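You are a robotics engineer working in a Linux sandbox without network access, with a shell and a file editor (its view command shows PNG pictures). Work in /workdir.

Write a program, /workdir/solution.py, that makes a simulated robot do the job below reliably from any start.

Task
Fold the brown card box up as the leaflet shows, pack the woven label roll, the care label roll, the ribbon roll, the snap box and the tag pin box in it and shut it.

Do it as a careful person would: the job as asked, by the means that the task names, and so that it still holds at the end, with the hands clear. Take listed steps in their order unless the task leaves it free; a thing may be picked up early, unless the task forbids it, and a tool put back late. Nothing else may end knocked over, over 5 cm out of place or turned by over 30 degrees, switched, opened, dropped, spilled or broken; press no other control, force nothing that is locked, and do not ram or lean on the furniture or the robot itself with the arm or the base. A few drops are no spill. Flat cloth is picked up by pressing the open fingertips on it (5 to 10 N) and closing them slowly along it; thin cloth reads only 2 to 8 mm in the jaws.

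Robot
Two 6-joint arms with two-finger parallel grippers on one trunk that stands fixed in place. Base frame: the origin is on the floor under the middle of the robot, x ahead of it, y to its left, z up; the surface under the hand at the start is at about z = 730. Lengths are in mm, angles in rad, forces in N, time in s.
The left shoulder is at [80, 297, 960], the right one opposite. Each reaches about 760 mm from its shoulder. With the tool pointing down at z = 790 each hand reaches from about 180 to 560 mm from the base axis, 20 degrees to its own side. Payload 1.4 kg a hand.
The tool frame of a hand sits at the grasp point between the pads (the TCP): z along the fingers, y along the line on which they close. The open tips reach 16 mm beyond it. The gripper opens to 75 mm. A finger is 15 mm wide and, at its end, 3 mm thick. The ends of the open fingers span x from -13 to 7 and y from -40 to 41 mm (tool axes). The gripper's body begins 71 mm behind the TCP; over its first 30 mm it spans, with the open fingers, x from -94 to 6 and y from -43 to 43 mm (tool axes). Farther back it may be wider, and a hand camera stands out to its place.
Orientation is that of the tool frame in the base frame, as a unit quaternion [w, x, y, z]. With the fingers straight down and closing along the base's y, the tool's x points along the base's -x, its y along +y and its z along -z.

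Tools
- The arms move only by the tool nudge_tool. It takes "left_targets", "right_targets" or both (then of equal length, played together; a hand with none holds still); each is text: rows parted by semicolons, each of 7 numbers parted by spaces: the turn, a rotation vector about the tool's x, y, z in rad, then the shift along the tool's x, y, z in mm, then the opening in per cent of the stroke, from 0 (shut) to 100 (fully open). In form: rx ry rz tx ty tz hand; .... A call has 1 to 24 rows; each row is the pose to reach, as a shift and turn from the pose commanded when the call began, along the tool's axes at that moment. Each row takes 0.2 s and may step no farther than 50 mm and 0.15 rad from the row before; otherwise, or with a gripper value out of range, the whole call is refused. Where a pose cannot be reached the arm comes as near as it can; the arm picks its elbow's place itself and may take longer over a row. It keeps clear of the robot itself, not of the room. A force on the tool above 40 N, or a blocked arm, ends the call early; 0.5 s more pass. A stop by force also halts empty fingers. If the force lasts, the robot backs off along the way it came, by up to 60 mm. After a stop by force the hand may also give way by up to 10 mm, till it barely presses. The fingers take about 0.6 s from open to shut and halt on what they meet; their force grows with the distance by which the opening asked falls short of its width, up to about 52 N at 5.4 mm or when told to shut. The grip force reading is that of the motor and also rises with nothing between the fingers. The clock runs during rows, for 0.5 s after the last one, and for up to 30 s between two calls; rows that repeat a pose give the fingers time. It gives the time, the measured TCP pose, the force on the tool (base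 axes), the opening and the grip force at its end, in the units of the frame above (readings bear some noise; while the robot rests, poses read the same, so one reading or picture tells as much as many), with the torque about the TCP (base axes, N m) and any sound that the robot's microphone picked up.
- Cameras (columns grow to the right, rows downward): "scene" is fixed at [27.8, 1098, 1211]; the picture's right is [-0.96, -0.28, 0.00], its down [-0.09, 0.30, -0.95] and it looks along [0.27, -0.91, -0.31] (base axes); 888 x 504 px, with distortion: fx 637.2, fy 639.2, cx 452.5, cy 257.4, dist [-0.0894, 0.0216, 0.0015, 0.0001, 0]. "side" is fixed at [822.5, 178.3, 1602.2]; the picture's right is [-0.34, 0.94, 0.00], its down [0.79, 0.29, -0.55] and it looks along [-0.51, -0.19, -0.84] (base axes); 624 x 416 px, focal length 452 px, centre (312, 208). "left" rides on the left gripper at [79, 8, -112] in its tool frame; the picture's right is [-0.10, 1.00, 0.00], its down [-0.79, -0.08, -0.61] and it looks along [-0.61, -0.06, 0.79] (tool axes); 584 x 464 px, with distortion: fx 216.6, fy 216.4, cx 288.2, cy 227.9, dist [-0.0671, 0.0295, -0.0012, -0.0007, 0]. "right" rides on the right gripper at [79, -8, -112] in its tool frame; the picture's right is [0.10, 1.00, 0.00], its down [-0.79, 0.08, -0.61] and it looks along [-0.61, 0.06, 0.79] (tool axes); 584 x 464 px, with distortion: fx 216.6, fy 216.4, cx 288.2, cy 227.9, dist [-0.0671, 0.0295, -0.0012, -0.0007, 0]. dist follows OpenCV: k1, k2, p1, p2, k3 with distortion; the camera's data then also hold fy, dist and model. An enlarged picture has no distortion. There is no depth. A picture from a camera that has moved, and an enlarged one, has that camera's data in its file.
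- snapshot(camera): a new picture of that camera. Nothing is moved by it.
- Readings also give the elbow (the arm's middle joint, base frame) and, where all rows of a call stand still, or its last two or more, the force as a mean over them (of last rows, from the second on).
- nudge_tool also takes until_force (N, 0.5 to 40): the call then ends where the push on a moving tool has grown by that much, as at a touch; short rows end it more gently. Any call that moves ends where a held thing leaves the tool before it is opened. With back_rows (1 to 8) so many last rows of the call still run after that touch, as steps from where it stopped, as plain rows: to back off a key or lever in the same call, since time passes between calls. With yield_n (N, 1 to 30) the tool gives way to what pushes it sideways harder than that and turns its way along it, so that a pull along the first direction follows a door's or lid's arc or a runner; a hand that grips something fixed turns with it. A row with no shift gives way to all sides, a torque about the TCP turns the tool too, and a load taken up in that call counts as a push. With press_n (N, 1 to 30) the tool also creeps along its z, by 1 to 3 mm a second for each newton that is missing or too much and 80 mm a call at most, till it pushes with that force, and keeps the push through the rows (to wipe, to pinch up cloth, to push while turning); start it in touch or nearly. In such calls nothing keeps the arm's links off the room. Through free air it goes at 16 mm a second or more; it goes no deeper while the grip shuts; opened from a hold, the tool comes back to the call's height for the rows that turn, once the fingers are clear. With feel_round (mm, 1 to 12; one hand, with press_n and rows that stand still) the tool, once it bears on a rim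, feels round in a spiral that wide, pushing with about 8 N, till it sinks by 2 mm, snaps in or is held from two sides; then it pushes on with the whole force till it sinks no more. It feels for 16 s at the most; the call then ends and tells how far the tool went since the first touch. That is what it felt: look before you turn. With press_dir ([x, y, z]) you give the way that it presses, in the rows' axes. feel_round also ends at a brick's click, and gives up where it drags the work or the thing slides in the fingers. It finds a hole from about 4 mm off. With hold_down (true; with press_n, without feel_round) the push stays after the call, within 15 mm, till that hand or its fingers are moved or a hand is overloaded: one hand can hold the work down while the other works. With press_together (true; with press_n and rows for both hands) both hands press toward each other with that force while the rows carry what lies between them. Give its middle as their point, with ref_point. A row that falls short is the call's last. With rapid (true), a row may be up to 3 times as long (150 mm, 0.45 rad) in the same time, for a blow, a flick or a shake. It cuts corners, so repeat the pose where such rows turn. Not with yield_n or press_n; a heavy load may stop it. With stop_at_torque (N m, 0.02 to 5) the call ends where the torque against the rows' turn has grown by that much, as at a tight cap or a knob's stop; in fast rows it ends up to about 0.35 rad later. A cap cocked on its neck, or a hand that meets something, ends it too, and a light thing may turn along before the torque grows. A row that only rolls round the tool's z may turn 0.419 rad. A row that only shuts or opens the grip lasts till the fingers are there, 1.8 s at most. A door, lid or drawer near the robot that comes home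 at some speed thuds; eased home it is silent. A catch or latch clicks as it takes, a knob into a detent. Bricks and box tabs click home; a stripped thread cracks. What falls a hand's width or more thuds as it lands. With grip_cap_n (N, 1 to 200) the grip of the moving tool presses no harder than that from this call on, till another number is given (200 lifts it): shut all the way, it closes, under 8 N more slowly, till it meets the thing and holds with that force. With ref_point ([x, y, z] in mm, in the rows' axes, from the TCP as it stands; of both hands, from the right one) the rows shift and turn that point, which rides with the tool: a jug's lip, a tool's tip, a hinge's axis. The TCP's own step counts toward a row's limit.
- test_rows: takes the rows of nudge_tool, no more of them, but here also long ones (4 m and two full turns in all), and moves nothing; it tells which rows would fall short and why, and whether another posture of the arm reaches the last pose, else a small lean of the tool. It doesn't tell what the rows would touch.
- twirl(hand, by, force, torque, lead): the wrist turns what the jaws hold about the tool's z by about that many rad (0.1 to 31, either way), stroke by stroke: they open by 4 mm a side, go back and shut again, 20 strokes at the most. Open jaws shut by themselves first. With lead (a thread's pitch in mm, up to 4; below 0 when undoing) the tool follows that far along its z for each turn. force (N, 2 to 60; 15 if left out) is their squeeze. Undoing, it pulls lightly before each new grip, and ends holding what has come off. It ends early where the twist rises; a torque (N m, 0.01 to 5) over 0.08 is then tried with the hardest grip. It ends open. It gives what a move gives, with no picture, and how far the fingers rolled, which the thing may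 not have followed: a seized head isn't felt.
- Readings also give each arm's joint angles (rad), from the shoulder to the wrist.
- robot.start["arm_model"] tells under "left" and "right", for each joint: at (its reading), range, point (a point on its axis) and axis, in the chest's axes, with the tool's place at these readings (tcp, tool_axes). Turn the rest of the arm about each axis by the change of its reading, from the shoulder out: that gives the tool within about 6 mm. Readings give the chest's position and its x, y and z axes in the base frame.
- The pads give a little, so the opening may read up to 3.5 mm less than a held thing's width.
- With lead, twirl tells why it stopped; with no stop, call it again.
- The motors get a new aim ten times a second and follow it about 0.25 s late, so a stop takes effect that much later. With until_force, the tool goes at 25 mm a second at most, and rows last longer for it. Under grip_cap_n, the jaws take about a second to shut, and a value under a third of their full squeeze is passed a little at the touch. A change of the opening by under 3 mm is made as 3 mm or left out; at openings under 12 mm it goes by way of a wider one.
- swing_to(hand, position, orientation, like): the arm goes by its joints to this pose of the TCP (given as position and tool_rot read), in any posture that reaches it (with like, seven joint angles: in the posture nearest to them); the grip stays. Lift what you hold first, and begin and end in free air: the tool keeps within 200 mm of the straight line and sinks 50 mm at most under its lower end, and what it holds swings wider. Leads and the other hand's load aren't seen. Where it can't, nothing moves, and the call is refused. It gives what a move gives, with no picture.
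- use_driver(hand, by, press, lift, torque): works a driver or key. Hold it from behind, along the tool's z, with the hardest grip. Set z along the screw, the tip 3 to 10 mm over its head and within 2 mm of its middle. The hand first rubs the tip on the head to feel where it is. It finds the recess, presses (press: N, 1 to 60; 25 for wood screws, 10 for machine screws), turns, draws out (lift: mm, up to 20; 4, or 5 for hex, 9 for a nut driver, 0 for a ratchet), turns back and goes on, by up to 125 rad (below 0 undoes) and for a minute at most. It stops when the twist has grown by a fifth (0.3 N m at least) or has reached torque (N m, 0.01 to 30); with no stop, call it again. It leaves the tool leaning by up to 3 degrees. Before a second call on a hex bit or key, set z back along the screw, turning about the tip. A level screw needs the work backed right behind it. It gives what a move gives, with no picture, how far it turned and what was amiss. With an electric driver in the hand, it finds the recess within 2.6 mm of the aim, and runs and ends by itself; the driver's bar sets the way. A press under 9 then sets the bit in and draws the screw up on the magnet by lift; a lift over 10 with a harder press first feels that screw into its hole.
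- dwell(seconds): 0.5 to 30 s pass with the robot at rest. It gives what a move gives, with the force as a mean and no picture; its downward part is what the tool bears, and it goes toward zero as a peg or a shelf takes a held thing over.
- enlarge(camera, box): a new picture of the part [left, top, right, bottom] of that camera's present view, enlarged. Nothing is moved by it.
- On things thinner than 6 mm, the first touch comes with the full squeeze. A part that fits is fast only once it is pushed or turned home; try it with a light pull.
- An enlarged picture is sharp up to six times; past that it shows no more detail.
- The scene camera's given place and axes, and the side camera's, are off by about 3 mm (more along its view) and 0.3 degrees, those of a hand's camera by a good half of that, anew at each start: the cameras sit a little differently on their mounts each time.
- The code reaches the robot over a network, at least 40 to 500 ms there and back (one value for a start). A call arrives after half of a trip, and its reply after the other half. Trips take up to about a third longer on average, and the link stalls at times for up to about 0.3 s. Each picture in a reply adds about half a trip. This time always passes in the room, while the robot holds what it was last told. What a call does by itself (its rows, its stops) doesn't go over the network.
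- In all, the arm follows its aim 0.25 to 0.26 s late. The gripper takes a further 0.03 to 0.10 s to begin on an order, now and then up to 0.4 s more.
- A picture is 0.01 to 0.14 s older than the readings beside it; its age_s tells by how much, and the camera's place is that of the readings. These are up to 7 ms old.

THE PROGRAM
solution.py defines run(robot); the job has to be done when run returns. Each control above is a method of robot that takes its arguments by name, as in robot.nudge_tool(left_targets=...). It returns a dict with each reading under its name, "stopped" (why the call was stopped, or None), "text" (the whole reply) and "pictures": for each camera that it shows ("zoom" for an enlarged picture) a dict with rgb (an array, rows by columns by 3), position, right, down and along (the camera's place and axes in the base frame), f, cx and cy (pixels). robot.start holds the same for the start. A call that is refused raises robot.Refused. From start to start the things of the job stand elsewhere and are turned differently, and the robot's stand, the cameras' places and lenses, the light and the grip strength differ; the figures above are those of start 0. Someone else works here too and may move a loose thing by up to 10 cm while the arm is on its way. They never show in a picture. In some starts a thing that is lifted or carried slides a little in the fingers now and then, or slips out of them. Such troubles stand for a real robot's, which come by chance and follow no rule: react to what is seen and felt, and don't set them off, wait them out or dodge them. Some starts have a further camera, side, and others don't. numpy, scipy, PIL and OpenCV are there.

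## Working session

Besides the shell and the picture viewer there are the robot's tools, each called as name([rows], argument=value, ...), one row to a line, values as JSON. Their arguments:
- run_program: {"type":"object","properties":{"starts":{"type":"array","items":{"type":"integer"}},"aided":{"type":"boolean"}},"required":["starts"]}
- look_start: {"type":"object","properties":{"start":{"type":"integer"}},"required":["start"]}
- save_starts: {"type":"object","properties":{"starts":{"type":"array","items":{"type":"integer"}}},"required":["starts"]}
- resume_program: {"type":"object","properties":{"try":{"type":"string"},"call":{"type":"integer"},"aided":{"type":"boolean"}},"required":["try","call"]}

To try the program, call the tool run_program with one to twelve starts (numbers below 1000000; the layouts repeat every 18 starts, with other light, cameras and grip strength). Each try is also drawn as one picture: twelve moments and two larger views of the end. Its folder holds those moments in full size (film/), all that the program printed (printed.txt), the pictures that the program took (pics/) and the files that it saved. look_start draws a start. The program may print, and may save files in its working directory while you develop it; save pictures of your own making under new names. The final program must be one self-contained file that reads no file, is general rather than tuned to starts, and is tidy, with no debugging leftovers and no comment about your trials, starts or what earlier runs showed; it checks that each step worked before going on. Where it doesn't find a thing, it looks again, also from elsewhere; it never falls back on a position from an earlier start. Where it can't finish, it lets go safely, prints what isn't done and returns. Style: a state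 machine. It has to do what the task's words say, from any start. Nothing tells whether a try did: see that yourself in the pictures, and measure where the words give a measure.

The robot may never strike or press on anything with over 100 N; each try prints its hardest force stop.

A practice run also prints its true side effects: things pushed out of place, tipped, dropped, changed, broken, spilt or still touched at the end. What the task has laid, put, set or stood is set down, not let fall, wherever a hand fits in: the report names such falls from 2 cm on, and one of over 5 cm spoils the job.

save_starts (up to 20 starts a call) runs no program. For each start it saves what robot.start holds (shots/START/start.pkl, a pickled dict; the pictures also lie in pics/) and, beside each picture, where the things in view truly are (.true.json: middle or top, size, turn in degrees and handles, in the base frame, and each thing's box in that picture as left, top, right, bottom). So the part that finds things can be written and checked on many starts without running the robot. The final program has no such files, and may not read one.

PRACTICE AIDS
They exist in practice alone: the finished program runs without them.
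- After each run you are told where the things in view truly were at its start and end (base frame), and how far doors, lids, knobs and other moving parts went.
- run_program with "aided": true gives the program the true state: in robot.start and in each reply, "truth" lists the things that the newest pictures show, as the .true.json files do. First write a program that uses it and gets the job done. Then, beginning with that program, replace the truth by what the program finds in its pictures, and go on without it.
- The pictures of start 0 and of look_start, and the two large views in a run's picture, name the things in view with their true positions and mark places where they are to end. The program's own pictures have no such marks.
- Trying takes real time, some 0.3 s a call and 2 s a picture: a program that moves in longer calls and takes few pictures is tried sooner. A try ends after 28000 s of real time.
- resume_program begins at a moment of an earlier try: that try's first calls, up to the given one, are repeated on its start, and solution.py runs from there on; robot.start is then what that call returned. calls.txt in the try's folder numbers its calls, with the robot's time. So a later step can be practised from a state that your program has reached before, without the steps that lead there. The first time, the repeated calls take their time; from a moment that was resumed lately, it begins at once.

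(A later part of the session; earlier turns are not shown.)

```bash
cd /workdir; cat src/5_cell.py
```

```text
"§ Placing the arms"
"# An arm is a set of balls (x, y, z, radius in the tool's frame): two fingers, the gripper with its camera, the wrist and the forearm. GUARDS are the radii that keep one arm's command clear of the other's."
FINGER_BALLS=np.array([(0,0,11,5),(-3,1,0,9),(-8,2,-14,12),(-8,4,-32,14),(-30,4,-28,13),(-8,8,-48,17),(-40,8,-48,18),(-72,8,-52,17)],float)
PALM_BALLS=np.array([(x,y,-70,20) for x in(-78,-55,-32,-8) for y in(-24,0,24)]+[(-44,0,z,30) for z in(-100,-120,-140,-166,-185)]+[(88,0,-122,18)]+[(x,0,-122,8) for x in(0,18,36,54,70)],float)
RADII=np.r_[FINGER_BALLS[:,3],FINGER_BALLS[:,3],PALM_BALLS[:,3],[30]*3,[32]*3,25,[32]*9]
GUARDS=RADII+np.r_[[-10]*16,[-5]*3,[-14]*10,-8,2,2,5,-8,[-3]*5,0,0,6,0,3,1,7,[0]*9]
BULK=~np.isin(np.arange(len(RADII)),np.r_[0:5,8:13])
PARKED={hand:solve_arm(hand,tool([290,-MIRROR[hand]*330,960],-UP,[-1,0,0])) for hand in HANDS}
PRESS=22
Option=namedtuple('Option','value slack hand choice balls commanded')
def arm_balls(hand,q,width):
    T,points,axes=arm_chain(hand,q);elbow,cuff,wrist=points[2:5];inward=MIRROR[hand]*axes[4]
    finger=FINGER_BALLS[:,:3]+[0,width/2,0]
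    return np.vstack([apply(T,np.r_[finger,finger*[1,-1,1],PALM_BALLS[:,:3]]),wrist-np.outer([30,45,65],inward),cuff+np.outer([0,-20,20],axes[3]),(cuff+wrist)/2-40*inward,elbow+np.outer(np.linspace(0,0.9,9),cuff-elbow)])
def trunk_gap(balls): return(np.maximum(balls[...,0]-170,balls[...,2]-875)-RADII).min()
def arm_gap(one,other,radii=RADII):
    n=len(radii);distances=cdist(np.reshape(one,(-1,3)),np.reshape(other,(-1,3)))
    return(distances.reshape(-1,n,len(other),n).min((0,2))-radii[:,None]-radii).min()
def joint_path(hand,stations,width):
    rows=[]
    for a,b in zip(stations,stations[1:]):
        distance,angle=apart(forward(hand,a),forward(hand,b))
        n=int(max(np.abs(b-a).max()/0.13,distance/42,angle/0.13))+1
        rows+=[Row(q,np.zeros(6),width) for q in np.linspace(a,b,n+1)[1:]]
    return rows
def pressing(pose,force=PRESS): return Step(pose,0,-force*UP)
class Cell(Rig):
    """The arms with what is known of the work place: the table's bounds, the box and the items."""
    def __init__(self,robot):
        super().__init__(robot)
        self.near_edge=250.0;self.far_bound=800.0;self.right_bound=-560.0;self.left_bound=450.0
        self.items={};self.packed={};self.hold=None;self.variety=0;self.random=np.random.default_rng(0)
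    def places(self):
        """Where the items on the table and those in the box are, in the base frame."""
        return{**self.items,**{name:self.belief.box()@local for name,local in self.packed.items()}}
    def is_over_floor(self,place):
        x,y,_=apply(inverse(self.belief.box()),place[:3,3]);return abs(x)<96 and abs(y)<66
    def forget(self,name): self.items.pop(name,None);self.packed.pop(name,None)
    def note(self,name,place):
        self.forget(name)
        if self.is_over_floor(place): self.packed[name]=inverse(self.belief.box())@place
        else: self.items[name]=place
    def obstacles(self,changes=(),skip=()):
        """Points on the standing card and on the items' tops."""
        points=[self.belief.standing(changes,[name for name in skip if name in PANELS])]
        for name,place in self.places().items():
            if name not in skip:
                rim=item_outline(name);n=1 if ITEMS[name].is_round else 6
                rim=np.linspace(rim,np.roll(rim,-1,0),n,endpoint=False).reshape(-1,3)
                points.append(apply(raised(place,ITEMS[name].height),np.r_[rim,0.6*rim[::2]]))
        return np.vstack(points)
    def room_gap(self,balls):
        """Behind the items stands the leaflet, and to their left lie other low things."""
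        x,y,z=np.moveaxis(balls,-1,0)
        gaps=[self.far_bound-x,y-self.right_bound,np.maximum(self.left_bound-y,z-TABLE-60)]
        return min((np.min(gaps,0)-RADII).min(),trunk_gap(balls)-5)
    def rate(self,hand,steps,obstacles=()):
        """The least slack, in about mm, over some steps, and the arm's balls as they are and as commanded."""
        slack=25;balls=[];commanded=[]
        for step in steps:
            q=self.belief.motor_angles(hand,step.pose);margin=joint_margin(q)
            if margin<0.03: return -99,None,None
            arm=arm_balls(hand,q,step.width);balls.append(arm);commanded.append(arm)
            slack=min(slack,(margin-0.05)*100,(q[2]-0.5)*60,self.room_gap(arm),(arm[:,2]-RADII-TABLE)[BULK].min()-3)
            if step.force is not None:
                give=load_torques(hand,q,step.wrench())/STIFFNESS;commanded[-1]=arm_balls(hand,q+give,step.width)
                slack=min(slack,joint_margin(q+give)*100,trunk_gap(commanded[-1]),(0.27-np.abs(give).max())*300)
            if len(obstacles): slack=min(slack,1.5*(cdist(arm[BULK],obstacles).min(1)-RADII[BULK]).min())
        return slack,np.array(balls),np.array(commanded)
    def options(self,choices,steps_of,cost_of,obstacles,hands=HANDS,alone=0):
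        """Each hand's feasible choices, best first. The other hand is away during the first alone steps."""
        options=[]
        for choice in choices:
            steps=steps_of(choice)
            for hand in hands:
                slack,balls,commanded=self.rate(hand,steps,obstacles)
                if slack>-12:
                    value=slack+min(slack-4,0)-cost_of(choice)-self.variety*self.random.random()
                    options.append(Option(value,slack,hand,choice,balls[alone:],commanded[alone:]))
        return sorted(options,key=lambda option:-option.value)
    def holders(self,spots,obstacles,counter=np.zeros(3),z=HALF_CARD,sides=(-0.25,0,0.25,0.5),cost_of=lambda spot:0):
        """Options for pressing the box down with shut fingers at one of some spots, as (pose, cost)."""
        def steps_of(choice):
            press=pressing(choice[0]);return[press,press.adding(counter),press.up(65)]
        tips=[(apply(self.belief.box(),[*spot,z]),cost_of(spot)) for spot in spots];options=[]
        for hand in HANDS:
            choices=[(leaning(hand,tip,out,MIRROR[hand]*side,roll),cost+8*out+8*abs(side)+abs(roll)) for(tip,cost),out,side,roll in product(tips,(0,0.25,0.5),sides,(-1.3,-0.65,0,0.65,1.3)) if tip[0]>self.near_edge+10]
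            options+=self.options(choices,steps_of,lambda choice:choice[1],obstacles,[hand])
        return sorted(options,key=lambda option:-option.value)
    @staticmethod
    def best(options):
        if not options: raise Trouble('no hand can get there')
        return options[0]
    @staticmethod
    def team(workers,helpers):
        """The best worker and helper that keep clear of each other."""
        best=(-np.inf,)
        for worker in workers[:24]:
            for helper in helpers:
                value=worker.value+0.5*helper.value
                if value<=best[0]: break
                if helper.hand==worker.hand: continue
                gap=min(arm_gap(worker.balls,helper.balls)+4,arm_gap(worker.commanded,helper.commanded,GUARDS))
                value-=0.5*max(0,32-gap)+3*max(0,22-gap)
                if gap>10 and value>best[0]: best=(value,worker,helper,gap)
        if len(best)==1: raise Trouble('the hands cannot get there together')
        return best[1:]
    def route_gap(self,paths,obstacles):
        """The least clearance on the way when the hands play these paths together."""
        n=max(map(len,paths.values()));balls={};gap=np.inf
        for hand in HANDS:
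            path=paths.get(hand,[self.wanted[hand]]);path=path+path[-1:]*(n-len(path))
            balls[hand]=arm=np.array([arm_balls(hand,row.q,row.width) for row in path])
            if hand in paths and n>2:
                way=arm[:-1];gap=min(gap,self.room_gap(way)+7,(way[...,2]-RADII).min()-TABLE-15)
                if len(obstacles): gap=min(gap,(cdist(way.reshape(-1,3),obstacles).min(1).reshape(n-1,-1)-RADII).min())
        return min(gap,*(arm_gap([a],[b])-15 for a,b in zip(*balls.values())))
    def routes(self,hand,goal):
        start=self.wanted[hand].q;end=PARKED[hand] if goal is None else self.belief.motor_angles(hand,goal.pose)
        if joint_margin(end)<0: raise Trouble(f'the {hand} hand cannot reach {goal.pose[:3,3].round()}')
        ways=[[]]
        for height in(840,900,970):
            lifted=[solve_arm(hand,raised(T,max(0,height-T[2,3]))) for T in(forward(hand,start),forward(hand,end))]
            ways.append([q for q in lifted if joint_margin(q)>0])
        ways+=[[PARKED[hand]],ways[-1][:1]+[PARKED[hand]]+ways[-1][1:]]
        width=self.wanted[hand].width if goal is None else goal.width
        return[joint_path(hand,[start,*way,end],width) for way in ways]
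    def travel(self,goals):
        """Take hands through free air to their goal steps; None stands for the parking place."""
        self.realign();obstacles=self.obstacles();routes=[self.routes(hand,goal) for hand,goal in goals.items()];best=(-np.inf,None)
        for paths in sorted(product(*routes),key=lambda paths:max(map(len,paths))):
            for waiting in[None]+list(goals)*(len(goals)>1):
                plan=dict(zip(goals,paths))
                if waiting: plan[waiting]=[self.wanted[waiting]]*(len(plan[OTHER[waiting]])*2//3)+plan[waiting]
                gap=self.route_gap(plan,obstacles)
                if gap>6: return self.play(plan)
                if gap>best[0]: best=(gap,plan)
        self.play(best[1])
    def let_go(self,hand,height=65):
        """Take a pressing hand's load off, and lift it."""
        pose=self.aim(hand);self.move(hand,[Step(pose,None,-2*UP),Step(raised(pose,8)),Step(raised(pose,height))])
    def braced(self,hand,steps,hold_down,share=0.7,speed=80,hold=0,**options):
        """Move one hand while the other one holds the box down and meets a share of its level push."""
        path=self.line(hand,steps,speed);q=self.belief.motor_angles(OTHER[hand],hold_down.pose)
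        brace=[Row(q,hold_down.adding(-share*row.wrench[:3]*[1,1,0]).wrench(),0) for row in path]
        self.play({hand:path,OTHER[hand]:brace},hold,**options)
    def follow(self,hand,stages,tolerance,most,tries=3,speed=40):
        """Go through stages of steps, correcting the push by how far the hand lags after each stage."""
        extra=np.zeros(3)
        def corrected(step):
            force=step.force+extra;level=force[:2]*min(1,most/max(np.hypot(*force[:2]),1e-6))
            return step._replace(force=np.r_[level,np.clip(force[2],-24,10)])
        for stage in stages:
            goal=stage[-1];is_last=stage is stages[-1]
            for attempt in range(tries if is_last else 2):
                self.move(hand,[corrected(step) for step in(stage[-1:] if attempt else stage)],speed)
                lag=goal.point-self.reached(hand,goal);give=compliance(hand,self.joints(hand),goal.point)
                extra=corrected(goal).force-goal.force+0.8*np.linalg.solve(give,np.clip(lag,-18,18))
                if np.linalg.norm(lag)<(tolerance if is_last else 9): break
    def withdraw(self):
        """Take all loads off, let go of any card, and draw both hands back and up from where they are."""
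        for hand in HANDS:
            self.wanted[hand]=self.wanted[hand]._replace(q=np.clip(self.joints(hand),JOINT_LOW+0.01,JOINT_HIGH-0.01))
        with suppress(Trouble): self.move_both({hand:[Step(self.aim(hand))] for hand in HANDS},hold=1)
        for hand in sorted(HANDS,key=lambda hand:-self.pose(hand)[2,3]):
            here=Step(self.aim(hand));keeps=self.hold and self.hold.hand==hand
            if here.pose[2,3]>TABLE+(80 if keeps else 200): continue
            if not keeps and self.opening(hand)>self.wanted[hand].width+1.5: here=here._replace(width=min(OPEN,self.opening(hand)+16))
            for way in([here.back(30),here.back(30).up(60)],[here.up(70)],[here.back(60)])[int(bool(keeps)):]:
                with suppress(Trouble): self.move(hand,[here]*3+way,60);break
        self.realign()
    def settle_on(self,pictures,turn=0.6):
        """Fit the box in fresh pictures, searching the whole table if it is not where it was."""
        belief=self.belief;belief.loosen('box',[3,3,0.02]);belief.expect('lift',0,belief.part('lift',belief.prior))
        if belief.fit(pictures,least=0.7)>=0.7: return True
        before=belief.mean.copy(),belief.cov.copy()
        for guess in(belief.locate(pictures,turn)[0],belief.part('box')):
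            belief.expect('box',guess,[12,12,0.07])
            if belief.fit(pictures,(26,18,12,8,5,4,3))>=0.55: return True
        belief.mean,belief.cov=before
        return False
    def look(self,*hands):
        """Check the box's pose with hovering hands' cameras just before they go down."""
        before=self.belief.box();self.play({hand:[self.wanted[hand]] for hand in hands})
        if not self.settle_on([self.snapshot(hand) for hand in hands]): raise Trouble('the box does not look as expected')
        distance,angle=apart(before,self.belief.box())
        if distance>14 or angle>0.08: raise Moved('the box has moved')
    def approach(self,hand,first,hold_down=None,height=60):
        """Hover over a first step and over the spot to hold down, and look. Returns that spot, corrected."""
        before=self.belief.box();helper=None if hold_down is None else hold_down.up(65)
        self.travel({hand:first.up(height),OTHER[hand]:helper});self.look(hand)
        return hold_down and hold_down._replace(pose=self.belief.box()@inverse(before)@hold_down.pose)
    def descend(self,hand,steps,hold_down,counter=np.zeros(3)):
        """The worker goes to its steps while the helper comes down and presses."""
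        down=[hold_down.up(3),hold_down.slack(),hold_down.adding(counter)]
        self.move_both({hand:steps,OTHER[hand]:down},75,hold=1)
    def viewpoint(self,hand,tip,lean):
        """A pose to look from, with the fingers leaning ahead (a tangent) by lean or as much as they must."""
        for ahead in np.arange(lean,1.3,0.1):
            pose=tool(tip,[ahead,0,-1],[-1,0,0]);q=self.belief.motor_angles(hand,pose)
            if joint_margin(q)>0.06 and q[2]>0.5: break
        return Step(pose,0)
    def watch(self,middle,height=300):
        """Pictures by both hands from above a point."""
        height=max(height,self.obstacles()[:,2].max(initial=0)-TABLE+165);goals={}
        for hand in HANDS:
            x,y=np.clip(middle[0],330,450),np.clip(middle[1],-150,150)-MIRROR[hand]*125
            goals[hand]=self.viewpoint(hand,[x+38,y,TABLE+height-134],-0.1)
        return self.pictures_from(goals)
    def pictures_from(self,goals):
        self.travel(goals);hands=[hand for hand in goals if goals[hand]];self.play({hand:[self.wanted[hand]] for hand in hands})
        return[self.snapshot(hand) for hand in hands]
    def calibrate(self):
        """View the flat blank in several postures, which tells how the joints' readings are off."""
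        x,y,_=self.belief.part('box')
        for hand in HANDS:
            m=MIRROR[hand];middle=np.array([np.clip(x,340,420),-m*np.clip(-m*y,0,220),TABLE])
            for shift,out,side,roll in(((0,-60*m,120),0,0,0.7*m),((60,-20*m,85),0.4,0.3*m,0),((0,10*m,80),0.2,-0.3*m,-0.8*m)):
                step=Step(leaning(hand,middle+shift,out,side,-roll),0)
                if self.rate(hand,[step])[0]>0: self.settle_on(self.pictures_from({hand:step,OTHER[hand]:None}))
    def observe(self,*creases):
        """Look at the box from above and measure some creases."""
        belief=self.belief;spot=np.mean([belief.crease(name)[:3,3] for name in creases]+[belief.box()[:3,3]],0)
        for height in(300,350):
            pictures=self.watch(spot,height)
            if self.measure(pictures,creases): return pictures
        raise Trouble('the box was not recognised')
    def measure(self,pictures,creases):
        return self.settle_on(pictures)
```

```bash
cd /workdir; head -200 src/6_folding.py
```

```text
"§ Folding"
"# A grip says where along a crease a hand works, how it leans along the crease (a tangent), and which of its two possible rolls it has."
Grip=namedtuple('Grip','station lean roll')
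"# For a panel that is prised off the table: its depth, the moment that folds it (N mm), and the places along its crease to work at."
Leaf=namedtuple('Leaf','depth moment stations')
LEAVES={'right side':Leaf(45.2,250,(-25,0,25)),'left side':Leaf(45.2,250,(-25,0,25)),'right wing':Leaf(36.5,195,(0,13,26)),'left wing':Leaf(36.5,195,(0,-13,-26)),'flap':Leaf(36.7,230,(-55,-25,0,25,55))}
LEANS=(-0.3,-0.15,0,0.15,0.3)
def grips(stations,leans=LEANS): return[Grip(*values) for values in product(stations,leans,(1,-1))]
def grip_cost(grip): return 80*grip.lean**2+abs(grip.station)/15
def finger(crease,grip,x,z,force=None,width=0,tilt=0,outer=False):
    """The step that puts one fingertip's inner edge at (x, z) in a crease's frame, pushing with force (x, z).

    The finger is the one nearer to the parent panel's middle, or else the outer one.
    """
    along=unit([tilt,grip.lean,-1]);closing=unit(np.array([1,0,0])-along*along[0])
    edge=np.array([x,grip.station,z+6*abs(grip.lean)]);centre=edge+closing*width/2*(-1 if outer else 1)
    pose=crease@axes_frame(grip.roll*closing,along,centre-16*along)
    force=None if force is None else crease[:3,:3]@[force[0],0,force[1]]
    return Step(pose,width,force,apply(crease,[x,grip.station,z]))
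def astride(crease,grip,angle,depth,width,offset=0):
    """The step with the jaws astride a panel that stands at an angle, the TCP at depth from its crease."""
    c,s=cos_sin(angle);normal=np.array([-s,0,c])
    centre=depth*np.array([c,0,s])+[0,grip.station,0]+offset*normal
    return Step(crease@axes_frame(grip.roll*normal,-unit([c,grip.lean,s]),centre),width)
def slide_box(cell,goal):
    """Slide and turn the box towards a pose, with one fingertip pressed on each of its ends."""
    belief=cell.belief;flat=belief.angle('front')<4
    fronts=product((-55,0,55),(-140,) if flat else(-20,15));backs=product((-45,0,45),(165,200))
    ends=[(list(fronts),9 if flat else 6),(list(backs),9 if flat else 12)]
    def way(choice,start,end,n):
        spot,hand,out,side,force=choice;poses=np.linspace(start,end,n)
        return[pressing(leaning(hand,apply(box_frame(pose),[*spot,HALF_CARD]),out,MIRROR[hand]*side),force) for pose in poses]
    def key_steps(choice):
        steps=way(choice,start,end,2);return steps+[steps[0].up(60)]
    start=belief.part('box');change=np.r_[goal[:2]-start[:2],wrap(goal[2]-start[2])];obstacles=belief.standing()
    for part in(1,0.6,0.3):
        end=start+part*change;options=[[],[]]
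        for found,(spots,force) in zip(options,ends):
            spots=[spot for spot in spots if min(apply(box_frame(pose),[*spot,0])[0] for pose in(start,end))>cell.near_edge+10]
            for hand in HANDS:
                choices=[c for c in product(spots,[hand],(0,0.25,0.5),(0,0.25),[force]) if cell.rate(hand,key_steps(c)[::2],obstacles)[0]>3]
                found+=cell.options(choices,key_steps,lambda c:abs(c[0][0])/10+(10*c[2]+5*c[3])-abs(c[0][1])/10,(),[hand])
            found.sort(key=lambda option:-option.value)
        if all(found and found[0].slack>5 for found in options): break
    choices={option.hand:option.choice for option in cell.team(*options)[:2]}
    cell.travel({hand:key_steps(choice)[-1] for hand,choice in choices.items()});cell.look(*HANDS)
    start=belief.part('box');n=int(max(np.hypot(*(end-start)[:2])/14,abs(end-start)[2]/0.06))+3
    ways={hand:way(choice,start,end,n) for hand,choice in choices.items()};drag={}
    cell.move_both({hand:[steps[0].up(10),steps[0].slack(),steps[0]] for hand,steps in ways.items()},hold=1)
    for hand,steps in ways.items():
        run=tip_of(steps[-1].pose)-tip_of(steps[0].pose);drag[hand]=0.42*choices[hand][-1]*run/max(np.linalg.norm(run),25)
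    cell.move_both({hand:[step.adding(drag[hand]) for step in steps[1:]] for hand,steps in ways.items()},150,hold=1)
    for _ in range(3):
        lags={hand:(tip_of(ways[hand][-1].pose)-tip_of(cell.pose(hand)))[:2] for hand in HANDS}
        if max(map(np.linalg.norm,lags.values()))<9: break
        for hand in HANDS:
            give=compliance(hand,cell.joints(hand),tip_of(cell.pose(hand)))[:2,:2]
            drag[hand][:2]+=0.8*np.linalg.solve(give,lags[hand])
            drag[hand]*=min(1,0.7*choices[hand][-1]/np.linalg.norm(drag[hand]))
        cell.move_both({hand:[ways[hand][-1].adding(drag[hand])] for hand in HANDS},hold=1)
    release={}
    for hand in HANDS:
        pose=raised(cell.pose(hand),ways[hand][-1].pose[2,3]-cell.pose(hand)[2,3]);press=pressing(pose,choices[hand][-1])
        cell.wanted[hand]=cell.wanted[hand]._replace(q=belief.motor_angles(hand,pose))
        release[hand]=[press,press,press.slack(),press.up(10),press.up(65)]
    cell.move_both(release);belief.expect('box',end,[7,7,0.05])
def prise(cell,name):
    """Break a flat panel's crease: one finger stands on its parent, the other lifts the panel's edge."""
    belief=cell.belief;crease=belief.crease(name);depth,_,stations=LEAVES[name]
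    inset=min(26,68-depth);pinch=14.5 if name in SIDES else 16 if name in WINGS else 20;pivot=11
    def stand(grip,tilt,width,jaws,press=0,share=0,z=HALF_CARD):
        step=finger(crease,grip,-inset,z,(-min(4,pinch/4) if press and not jaws else 0,-press),width,np.tan(np.radians(tilt)))
        point=apply(crease,[share*width-inset,grip.station+6*np.sign(grip.lean),0])
        return step._replace(width=jaws,point=point)
    def key_steps(grip): return[stand(grip,-2,OPEN,OPEN,PRESS,0.2),stand(grip,12,62,62,PRESS),stand(grip,-2,OPEN,OPEN,z=55)]
    plan=cell.best(cell.options(grips(stations),key_steps,lambda grip:grip_cost(grip)+120*grip.lean**2,cell.obstacles()))
    hand,grip=plan.hand,plan.choice;level=-2.3
    cell.approach(hand,stand(grip,level,OPEN,OPEN),height=55);crease=belief.crease(name)
    cell.move(hand,[stand(grip,level,OPEN,OPEN,z=10)],hold=1)
    cell.move(hand,[stand(grip,level,OPEN,OPEN),stand(grip,level,OPEN,OPEN,6,0.4)],40,hold=1)
    cell.move(hand,[stand(grip,level,OPEN,OPEN,PRESS,0.4)],40,hold=1)
    cell.move(hand,[stand(grip,level,inset+depth,0,PRESS,0.25)],40,hold=4,grip_cap_n=pinch)
    caught=cell.opening(hand);inset=float(np.clip(caught-depth,15,38))
    rock=[stand(grip,tilt,caught-tilt/4,0,PRESS) for tilt in np.linspace(level,pivot,5)[1:]]
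    cell.move(hand,rock,60,0.3,hold=3);held=cell.opening(hand)>depth
    opened=rock[-1]._replace(width=OPEN)
    away=[opened,opened._replace(force=opened.force/2),stand(grip,pivot,OPEN,OPEN,5),stand(grip,pivot,OPEN,OPEN,z=10),stand(grip,0,OPEN,OPEN,z=60)]
    cell.move(hand,away,90,0.4);belief.expect(name,8*held,5)
    return held
def bend(cell,name,final):
    """Push a prised panel over to an angle, or flat on its parent, while the other hand holds the box."""
    belief=cell.belief;crease=belief.crease(name);depth,moment,stations=LEAVES[name]
    reach=depth-11;first=max(10,belief.angle(name));width=OPEN if first<40 else 50;flatten=final>150
    def at(grip,x,z,force=None): return finger(crease,grip,x,z,force,width,-0.12,outer=True)
    def arc(grip,angle):
        m=moment*(1 if first<25 else np.clip((angle-first+15)/(0.67*first+25),0.1,1));c,s=cos_sin(angle)
        if angle<90:
            push=m*np.interp(angle,[10,50,78,90],[1.25/depth,0.95/depth,0.8/depth,0.8/reach])
            return at(grip,depth*c+HALF_CARD*s,min(depth*s-9,reach),(-push,0.3*m/depth*c))
        push=m/reach*np.interp(angle,[90,120,150],[0.82,0.7,0.3])
        return at(grip,reach*c+HALF_CARD*s,reach*s-HALF_CARD*c,(-push,m/reach*c))
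    def angle_at(point):
        x,_,z=apply(inverse(crease),point)
        return np.degrees(np.arccos(min(1,(x-1.2)/depth)) if x>1.2 else np.arctan2(max(z,1),x)+HALF_CARD/reach)
    def flat(grip,angle=165,force=24,slant=14):
        c,s=cos_sin(slant);return arc(grip,angle).slack().adding(force*(1 if name in SIDES else 0.8)*crease[:3,:3]@[-s,0,-c])
    def key_steps(grip):
        return[at(grip,outside,low,(-7,0)),arc(grip,100),at(grip,10,85),flat(grip) if flatten else arc(grip,final+25)]
    c,s=cos_sin(first);outside,low=max(0,depth*c)+9,np.clip(depth*s-12,0,reach)
    moving=[NAMES[i] for i in CARRIED[name]];obstacles=cell.obstacles(skip=moving)
    choices=grips(stations)
    workers=cell.options(choices,key_steps,grip_cost,obstacles)
    if name=='flap': spots={(x,y):(170-y)/2 for x in(-55,-30,0,30,55) for y in(130,150,170)}
    else:
        sideways={-50:0,50:0,**({-85:12,85:12} if name in SIDES else{})}
        spots={tuple(apply(inverse(belief.box())@crease,[-x,y,0])[:2]):cost for x in(95,130,165) for y,cost in sideways.items()}
    helpers=cell.holders(spots,obstacles,0.7*moment/depth*crease[:3,0],cost_of=spots.get)
    worker,helper,_=cell.team(workers,helpers);hand,grip=worker.hand,worker.choice
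    hold_down=cell.approach(hand,at(grip,outside,low),pressing(helper.choice[0]));crease=belief.crease(name)
    cell.descend(hand,[at(grip,outside,low+8),at(grip,outside,low,(0,-float(low==0)))],hold_down)
    if first<25:
        start=[at(grip,outside-9,low,(-1.25*moment/depth,0))]+[arc(grip,angle) for angle in(15,20,25,30)]
        cell.braced(hand,start,hold_down,speed=30)
    target=min(final,145);angle=swing(cell,hand,hold_down,crease,lambda angle:arc(grip,angle),angle_at,max(first,25),target)
    away=[at(grip,0,depth+8 if angle>110 else reach),at(grip,30,depth+5),at(grip,30,85)]
    if flatten and angle>target-15:
        presses=[flat(grip,145,10,24),flat(grip,150,23,22),flat(grip,165,24,14)]
        cell.braced(hand,presses,hold_down,speed=12,hold=5);angle=168
        away=[at(grip,-reach,6),at(grip,-0.6*reach,reach)]+away
    cell.braced(hand,away,hold_down);cell.let_go(OTHER[hand])
    belief.expect(name,max(first,sprung_back(angle)),6)
def sprung_back(angle): return 0.6*(angle-10)
def swing(cell,hand,hold_down,crease,arc,angle_at,angle,final):
    """Swing a panel along an arc, pushing the harder the more it lags. Returns the angle that it reached."""
    extra=np.zeros(2);goal=angle
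    def directions(angle):
        c,s=cos_sin(max(angle,75));return crease[:3,:3]@np.array([[-s,c],[0,0],[c,s]])
    for _ in range(int((final-angle)/20)+7):
        previous,goal=goal,min(final,max(angle+20,goal-5))
        way=np.linspace(max(min(previous,goal),angle),goal,4)[1:]
        cell.braced(hand,[arc(a).adding(directions(a)@extra) for a in way],hold_down,speed=60)
        step=arc(goal);point=cell.reached(hand,step);angle=angle_at(point)
        if angle>final-7: break
        axes=directions((angle+goal)/2);give=axes.T@compliance(hand,cell.joints(hand),point)@axes
        change=np.linalg.solve(give,axes.T@(step.point-point))*[1,0.5*(angle>35)]
        extra=np.clip(extra+change,[-6,-2.5],[6,2.5])
    return angle
"# Points on the shut fingers, from the middle of their tips."
SHUT_FINGERS=np.array([(6-t*(12+0.85*d),y*(1.5+0.14*d),-d) for d in range(0,57,8) for t in(0,0.25,0.5,0.75,1) for y in(1,-1)])
def fold_ear(cell,name,final):
    """Sweep an ear of a standing side inwards with shut fingers."""
    belief=cell.belief;crease=belief.crease(name);depth=58 if 'front' in name else 52;reach=depth-11
    sx,sy=(1 if 'right' in name else -1),(-1 if 'front' in name else 1)
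    upright=belief.crease(name,{PANELS[name].parent:90});first=belief.angle(name)
    def contact(choice,angle,crease):
        """Rotation and tip of the hand, the ear's normal, how the push would tip the side, and its lever."""
        R=rot_z(choice[1]*np.radians(angle)*sx*sy)@choice[0];c,s=cos_sin(angle)
        outward,normal=crease[:3,:3]@[c,0,s],crease[:3,:3]@[-s,0,c];up=np.sign(crease[2,1])*crease[:3,1]
        points=SHUT_FINGERS@R.T;lever,lead,height=reach+points@outward,points@normal,11+points@up
        touching=(lever<depth+2)&(height<46-np.maximum(0,lever-depth+20)/2)
        front=lead[touching].max();touching&=lead>front-0.7
        tip=crease[:3,3]+reach*outward-12*up-normal*(front+HALF_CARD);tip[2]=max(tip[2],TABLE+11)
        return R,tip,normal,c*(height/np.maximum(lever,5))[touching].max(),lever[touching].min()
    def at(choice,angle,force=0,gap=0):
        R,tip,normal=contact(choice,angle,crease)[:3];tip=tip-gap*normal
        return Step(frame(R,tip-16*R[:,2]),0,force*normal,tip)
    def key_steps(choice):
        start=at(choice,first,gap=9).slack();return[start,at(choice,70).slack(),at(choice,final,2.5),start.up(60)]
    obstacles=cell.obstacles(skip=[name]);workers=[]
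    for hand in HANDS:
        choices=[]
        for out,side,roll,follow in product((-0.15,0,0.2,0.4,0.6,0.8),(-0.4,-0.2,0,0.2,0.4),0.45*np.arange(-4,5),(0,0.4)):
            choice=(leaning(hand,apply(crease,[25,0,25]),out,side,roll)[:3,:3],follow)
            tipping=max(contact(choice,angle,upright)[3] for angle in(10,30,50))
            lever=tipping<0.8 and min(contact(choice,angle,crease)[4] for angle in(80,110,final))
            if lever>20: choices.append((*choice,4*abs(out)+6*abs(side)+25*tipping+0.3*(reach-lever)))
        workers+=cell.options(choices,key_steps,lambda choice:choice[2],obstacles,[hand])
    spots=[(-40*sx,-35*sy),(0,-35*sy),(-40*sx,0)]
    if sy<0 or belief.angle('front')<5: spots+=[(x*sx,150 if sy<0 else -95) for x in(0,-50)]
    worker,helper,_=cell.team(sorted(workers,key=lambda option:-option.value),cell.holders(spots,cell.obstacles()))
    hand,choice=worker.hand,worker.choice
    hold_down=cell.approach(hand,at(choice,first,gap=9),pressing(helper.choice[0]));crease=belief.crease(name)
    cell.descend(hand,[at(choice,first,gap=9)],hold_down)
    stages=[[at(choice,angle,1.8) for angle in angles] for angles in(np.linspace(first,100,12),np.linspace(110,final,4))]
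    cell.follow(hand,stages,tolerance=7,most=5,tries=2,speed=50);cell.stay(hand,2)
    cell.move(hand,[at(choice,115,1),at(choice,85),at(choice,55),at(choice,55).up(60)]);cell.let_go(OTHER[hand])
    belief.expect(name,sprung_back(final+5),6);belief.loosen(PANELS[name].parent,4)
def set_panel(cell,name,to,leave):
    """Take a standing panel by its faces, tilt it to one angle and leave it at another."""
    belief=cell.belief;crease=belief.crease(name);first=np.clip(belief.angle(name),75,100);depth=LEAVES[name].depth-19
    def key_steps(grip):
        start=astride(crease,grip,first,depth,34);return[start,astride(crease,grip,to,depth,3),start.up(55)]
    choices=grips(LEAVES[name].stations,(-0.5,-0.25,0,0.25,0.5))
    plan=cell.best(cell.options(choices,key_steps,lambda grip:30*grip.lean**2+abs(grip.station)/10,cell.obstacles(skip=[name])))
    hand,grip=plan.hand,plan.choice
    cell.approach(hand,astride(crease,grip,first,depth,34),height=55);crease=belief.crease(name)
    def at(angle,width,down=0): return astride(crease,grip,angle,depth,width).adding(-down*UP)
    cell.move(hand,[at(first,34)],hold=1)
    cell.move(hand,[at(first,0)]*4+[at(to,0,2)]*3,150,grip_cap_n=20)
    cell.move(hand,[at(leave,0,1)]*2+[at(leave,30)]*3+[at(leave,30).up(60)],100)
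```

```bash
cd /workdir; tail -n +201 src/6_folding.py
```

```text
    belief.expect(name,leave-2,3);belief.loosen('box',[6,6,0.03])
def plan_front(cell,key_steps,rows,counter):
    crease=cell.belief.crease('front');obstacles=cell.obstacles(skip=FRONT_WALL)
    workers=cell.options(grips((-15,0,15)),key_steps,grip_cost,obstacles)
    worker,helper,_=cell.team(workers,cell.holders(product((-35,0,35),rows),obstacles,counter*crease[:3,0]))
    return worker.hand,worker.choice,pressing(helper.choice[0])
def lift_front(cell,fully):
    """Push on the edge of the flat front wall: a little way to break its creases, or fully upright."""
    belief=cell.belief;crease=belief.crease('front');span,lift,shove=95.5,4.1,10.5
    def at(grip,x,z,force=None): return finger(crease,grip,x,z,force,60,-0.12,outer=True)
    def chord(grip,angle,push):
        c,s=cos_sin(angle);return at(grip,(span-1)*c,(span-1)*s-HALF_CARD,(-push,(lift*min(1,angle/17)-push*s)/c))
    def arc(grip,angle):
        c,s=cos_sin(angle);return at(grip,(span-1)*c+2*s,0.9*(span-1)*s-4,(-lift*(1.7-0.6*s),0.3*lift*c))
    def key_steps(grip): return[at(grip,span,0,(-7,0)),arc(grip,90) if fully else chord(grip,25,shove),at(grip,span+8,60)]
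    hand,grip,hold_down=plan_front(cell,key_steps,(30,45),4)
    hold_down=cell.approach(hand,at(grip,span+9,0),hold_down);crease=belief.crease('front')
    cell.descend(hand,[at(grip,span+9,8),at(grip,span+9,0,(0,-2))],hold_down)
    cell.braced(hand,[at(grip,span,0,(-5,-2))],hold_down,0.8,30,hold=1)
    if fully:
        cell.move(hand,[arc(grip,angle) for angle in range(6,61,3)],60)
        cell.follow(hand,[[arc(grip,angle) for angle in angles] for angles in((68,76,84),(88,92))],5,14);cell.stay(hand,5)
        cell.move(hand,[arc(grip,75),at(grip,55,72),at(grip,85,70),at(grip,85,125)],100)
    else:
        way=[chord(grip,angle,shove) for angle in[*np.linspace(2,25,13)]+[25]*5]
        cell.move(hand,[at(grip,span,0,(-shove,-1))]*3+way+[chord(grip,25,8)],60)
        cell.move(hand,[chord(grip,17,6),chord(grip,8,3),at(grip,span+12,8),at(grip,span+14,60)])
    cell.let_go(OTHER[hand])
    for name in FRONT_WALL: belief.expect(name,48 if fully and name=='front' else 1,5 if fully else 2)
    for name in SIDES+EARS[:2]: belief.loosen(name,3*fully)
def front_point(angles,depth,offset=0):
    """A point (x, z) at some depth on the inner wall, and that wall's normal."""
    c,s=cos_sin(np.cumsum(angles));normal=np.array([-s[2],c[2]])
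    return np.array([45,6.7,depth])@np.c_[c,s]-offset*normal,normal
def roll_front(cell):
    """Roll the inner wall over the ears, pinch it to the front wall and push its tabs home.

    Returns whether they clicked.
    """
    belief=cell.belief;crease=belief.crease('front');front,top,inner=(belief.angle(name) for name in FRONT_WALL)
    def at(grip,x,z,force=None,width=50,tilt=0): return finger(crease,grip,x,z,force,width,-tilt)
    def on(grip,angles,force,width=50):
        (x,z),normal=front_point(angles,32,2);push=normal if sum(angles)<180 else unit(normal+[0,-1])
        tilt=np.interp(sum(angles),[60,100,130,175,220],[0,0.25,0.25,0,-0.08])
        return at(grip,x+2*max(0,-normal[0]),z,force*push,width,tilt)
    outside=max(front_point((front,top,inner),47,2)[0][0],45*cos_sin(front)[0])+12
    low=front_point((front,top,inner),30)[0][1];bent=max(top+10,15)
    def key_steps(grip):
        return[at(grip,outside,low),on(grip,(91,max(bent,30),8),9.5),on(grip,(91,90,40),14,36),at(grip,outside,low+45)]
    hand,grip,hold_down=plan_front(cell,key_steps,(20,38),3)
    hold_down=cell.approach(hand,at(grip,outside,low),hold_down,45);crease=belief.crease('front')
    cell.descend(hand,[at(grip,outside,low)],hold_down,3*crease[:3,0])
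    start,end=np.array([front,top,inner]),np.array([91,bent,inner+6])
    cell.move(hand,[on(grip,start+t*(end-start),4.8*min(1,0.3+t)) for t in np.linspace(0,1,9)],60)
    cell.move(hand,[on(grip,(91,angle,inner+8),8) for angle in np.linspace(bent,90,7)],40)
    cell.move(hand,[on(grip,(91,92,max(30,inner)),8,42)],30,hold=1,grip_cap_n=25)
    cell.clicks=0
    for width in(32,26,22,18,15,12,9,6):
        cell.move(hand,[at(grip,2.5-width,np.interp(width,[9,18,32],[14,17,24]),(0,-7),width,-0.08)],30,hold=2)
    for push,squeeze in((15,15),(15,11),(18,9),(20,8)):
        if cell.clicks<2: cell.move(hand,[at(grip,-7,14,(0,-push),9,-0.08)._replace(width=6)],hold=3,grip_cap_n=squeeze)
    cell.move(hand,[at(grip,-7,14,None,9,-0.08)._replace(width=6)],hold=1)
    cell.move(hand,[at(grip,-18,14,None,30)]*4+[at(grip,-18,75,None,30)])
    latched=cell.clicks>0
    if latched:
        seat=pressing(at(grip,-3.3,47,None,0).pose,20)
        cell.move(hand,[seat.up(28)],hold=2);cell.move(hand,[seat.up(2),seat.slack()],60,hold=1)
        cell.move(hand,[seat._replace(force=seat.force*part) for part in(0.25,0.5,0.75,1)],hold=3);cell.let_go(hand)
        for name,angle in zip(FRONT_WALL+SIDES+EARS[:2],(89.4,86,93,89.8,89.8,89.6,89.6)): belief.expect(name,angle,0.7)
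    else:
        for name,angle in zip(FRONT_WALL,(50,52,55)): belief.expect(name,angle,8)
    cell.let_go(OTHER[hand])
    return latched
def lift_back(cell):
    """Lift the lid by a wing, so that the back wall's crease takes a set."""
    belief=cell.belief;highest=54
    def at(choice,angle,width=0):
        name,tilt,roll=choice;lid=min(0.55*angle,4);axes=belief.crease('back')[:3,:3]
        centre=apply(belief.crease(name,{'back':angle,'lid':lid}),[0,0,24])
        c,s=cos_sin(tilt+0.36*(angle+lid));pose=axes_frame(roll*axes[:,1],axes@[s,0,-c],centre)
        c,s=cos_sin(angle+lid-15)
        return Step(pose,width,4.2*min(1,angle/12)*axes@[-s,0,c],centre)
    def key_steps(choice): return[at(choice,0,30),at(choice,highest,30),at(choice,0,30).up(50)]
    workers=[]
    for name in WINGS:
        later=belief.standing({'back':highest,'lid':8},[name])
        found=cell.options(product([name],(-15,0,10),(1,-1)),key_steps,lambda choice:abs(choice[1])/5,cell.obstacles(skip=[name]))
        workers+=[option for option in found if cell.rate(option.hand,key_steps(option.choice)[1:2],later)[0]>0]
    helpers=cell.holders(product((-55,-30,0,30,55),(-25,5)),cell.obstacles())
    worker,helper,_=cell.team(sorted(workers,key=lambda option:-option.value),helpers);hand,choice=worker.hand,worker.choice
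    hold_down=cell.approach(hand,at(choice,0,34),pressing(helper.choice[0]),55)
    cell.descend(hand,[at(choice,0,34)],hold_down);cell.move(hand,[at(choice,0)],hold=3,grip_cap_n=18)
    cell.move(hand,[at(choice,angle) for angle in np.linspace(4,highest,15)],hold=2)
    rest=at(choice,sprung_back(highest),34).slack()
    cell.move(hand,[at(choice,0.75*highest),rest._replace(width=0),rest,rest,rest,rest.back(45)]);cell.let_go(OTHER[hand])
    belief.expect('back',27,6);belief.expect('lid',0,3);belief.expect(choice[0],90,3)
def lid_point(back,lid,depth,offset=HALF_CARD):
    """A point (x, z) at some depth on the lid's outside in the back crease's frame, and the lid's normal."""
    c,s=cos_sin(back+lid);normal=np.array([-s,c])
    return 45.1*np.array(cos_sin(back))+depth*np.array([c,s])-offset*normal,normal
class Lid:
    """The steps with which one hand pushes the lid over and the other one tucks in its flap."""
    def __init__(self,cell):
        self.cell=cell;self.back,self.lid,self.flap=(cell.belief.angle(name) for name in('back','lid','flap'))
        self.bowed=self.lid+0.7*(15+0.67*self.lid)*(self.lid<25)
    def push(self,grip,back,lid,moment,gap=0,more=(0,0)):
        """On the lid's outside; past upright the jaws open, so that the rear finger backs the back wall."""
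        crease=self.cell.belief.crease('back')
        if back+lid<75:
            (x,z),normal=lid_point(back,lid,123);force=moment/123*unit(normal*[1,0.5])*(1+0.8*normal[1])
            return finger(crease,grip,x+gap-1,z-27,force,0,-0.35)
        over=np.clip((back+lid-100)/27,0,1);depth=100-30*over;(x,z),normal=lid_point(back,lid,depth)
        force=moment/depth*(normal-[0,0.45*abs(normal[0])*over])*[1-0.4*over,1]+more
        return finger(crease,grip,x+gap+3,z,force,OPEN*over,-0.35-0.23*over)
    def rise(self,grip):
        angles=np.linspace(self.back,90,int((90-self.back)/4)+2);shares=np.minimum(1,(angles-self.back+6)/(0.67*self.back+15))
        return[self.push(grip,back,self.lid+share*(self.bowed-self.lid),300*share) for back,share in zip(angles,shares)]
    def tuck(self,grip,lid,flap,gap=0,load=1):
        c,s=cos_sin(90+lid+flap);normal=np.array([-s,c])
        x,z=lid_point(90,lid,123,0)[0]+27*np.array([c,s])-(HALF_CARD+gap)*normal
        force=max(0,220/27*(flap-self.flap+15)/(0.67*self.flap+25)-1)*load*(gap==0)
        return finger(self.cell.belief.crease('back'),grip,x-3,max(z,49),force*normal,0,0.45)
    def hold_down(self,grip,force=20):
        """On top of the front wall, leaning away from the lid."""
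        return finger(self.cell.belief.crease('back'),grip,-129.5,46.5,(0,-force),0,0.55)
    def take_up(self,shutting):
        """Plan both hands, hover, look and come down. Returns the pushing hand and both grips."""
        cell=self.cell;counter=5*cell.belief.crease('back')[:3,0]
        def pushes(grip):
            steps=[self.push(grip,self.back,self.lid,0,12),self.push(grip,90,self.bowed,300)]
            return[self.push(grip,90,88,370,0,(0,-12)),self.push(grip,90,37,370)]*shutting+steps
        def holds(grip):
            steps=[self.tuck(grip,66,self.flap,14),self.tuck(grip,66,106),self.tuck(grip,75,104)]
            return[self.hold_down(grip).adding(counter)]+steps*shutting
        leans=(-0.3,0,0.3);swept=[cell.obstacles({'back':91,'lid':lid},FRONT_WALL) for lid in((30,50) if shutting else(15,))]
        workers=cell.options(grips((-60,-30,0,30,60),leans),pushes,grip_cost,cell.obstacles(skip=COVER),alone=int(shutting))
        worker,helper,_=cell.team(workers,cell.options(grips((-40,-20,0,20,40),leans),holds,grip_cost,np.vstack(swept)))
        hand,grip,hold=worker.hand,worker.choice,helper.choice
        cell.travel({hand:self.push(grip,self.back,self.lid,0,25).up(70),OTHER[hand]:self.hold_down(hold).up(55)});cell.look(*HANDS)
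        cell.descend(hand,[self.push(grip,self.back,self.lid,0,gap) for gap in(20,4)],self.hold_down(hold))
        cell.braced(hand,self.rise(grip),self.hold_down(hold),1.8)
        return hand,grip,hold
    def raise_back(self):
        """Stand the back wall up. It leans out again until the lid holds it."""
        cell=self.cell;hand,grip,hold=self.take_up(False);cell.stay(hand,5)
        clear=self.push(grip,44,8,0,22)
        cell.braced(hand,[self.push(grip,70,8,150),self.push(grip,50,6,0),clear,clear.up(70)],self.hold_down(hold),1.8,100)
        cell.let_go(OTHER[hand]);cell.belief.expect('back',46,4);cell.belief.expect('lid',1,3)
    def shut(self):
        """Push the lid over, bend its flap in behind the front wall, and press it home."""
        cell=self.cell;belief=cell.belief;hand,grip,hold=self.take_up(True);helper=OTHER[hand]
        for first,last,share,press in((self.bowed,30,1.2,20),(max(34,self.bowed),50,1,15)):
            if first<last:
                way=[self.push(grip,90,lid,345) for lid in np.linspace(first,last,6)]
                cell.braced(hand,way,self.hold_down(hold,press),share,60)
        cell.move(helper,[self.hold_down(hold,2),self.hold_down(hold).up(8),self.tuck(hold,66,self.flap,30)])
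        cell.move(hand,[self.push(grip,90,lid,350) for lid in(54,58,62,66)],60)
        belief.expect('back',90.5,1);belief.expect('lid',66,5)
        cell.settle_on([cell.snapshot(helper)],0.2)
        cell.move(helper,[self.tuck(hold,66,self.flap,gap) for gap in(14,3)],60)
        stages=[([66]*4,np.linspace(self.flap,88,4),0,1),([66]*3,(94,100,106),0,1),((69,72,75),(105,104,104),3,1),((78,81,84),(102,100,100),7,1),((86,88),(95,92),10,0.3)]
        for lids,flaps,down,load in stages:
            tucks=[self.tuck(hold,lid,flap,0,load) for lid,flap in zip(lids,flaps)]
            counters=[(-0.8*tuck.force@belief.crease('back')[:3,0],-down) for tuck in tucks]
            pushes=[self.push(grip,90,lid,300,0,counter) for lid,counter in zip(lids,counters)]
            cell.move_both({helper:tucks,hand:pushes},60,hold=1)
        away=[self.tuck(hold,75,90,15),self.tuck(hold,75,90,40).up(40)]
        cell.move_both({helper:away,hand:[self.push(grip,90,91,370,0,(0,-13))]},70,hold=4)
        free=Step(frame(p=4*belief.crease('back')[:3,0])@cell.aim(hand))
        cell.move(hand,[free,free.back(20),free.back(90)],50)
        for name,angle in(('back',88),('lid',92),('flap',87)): belief.expect(name,angle,2)
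```

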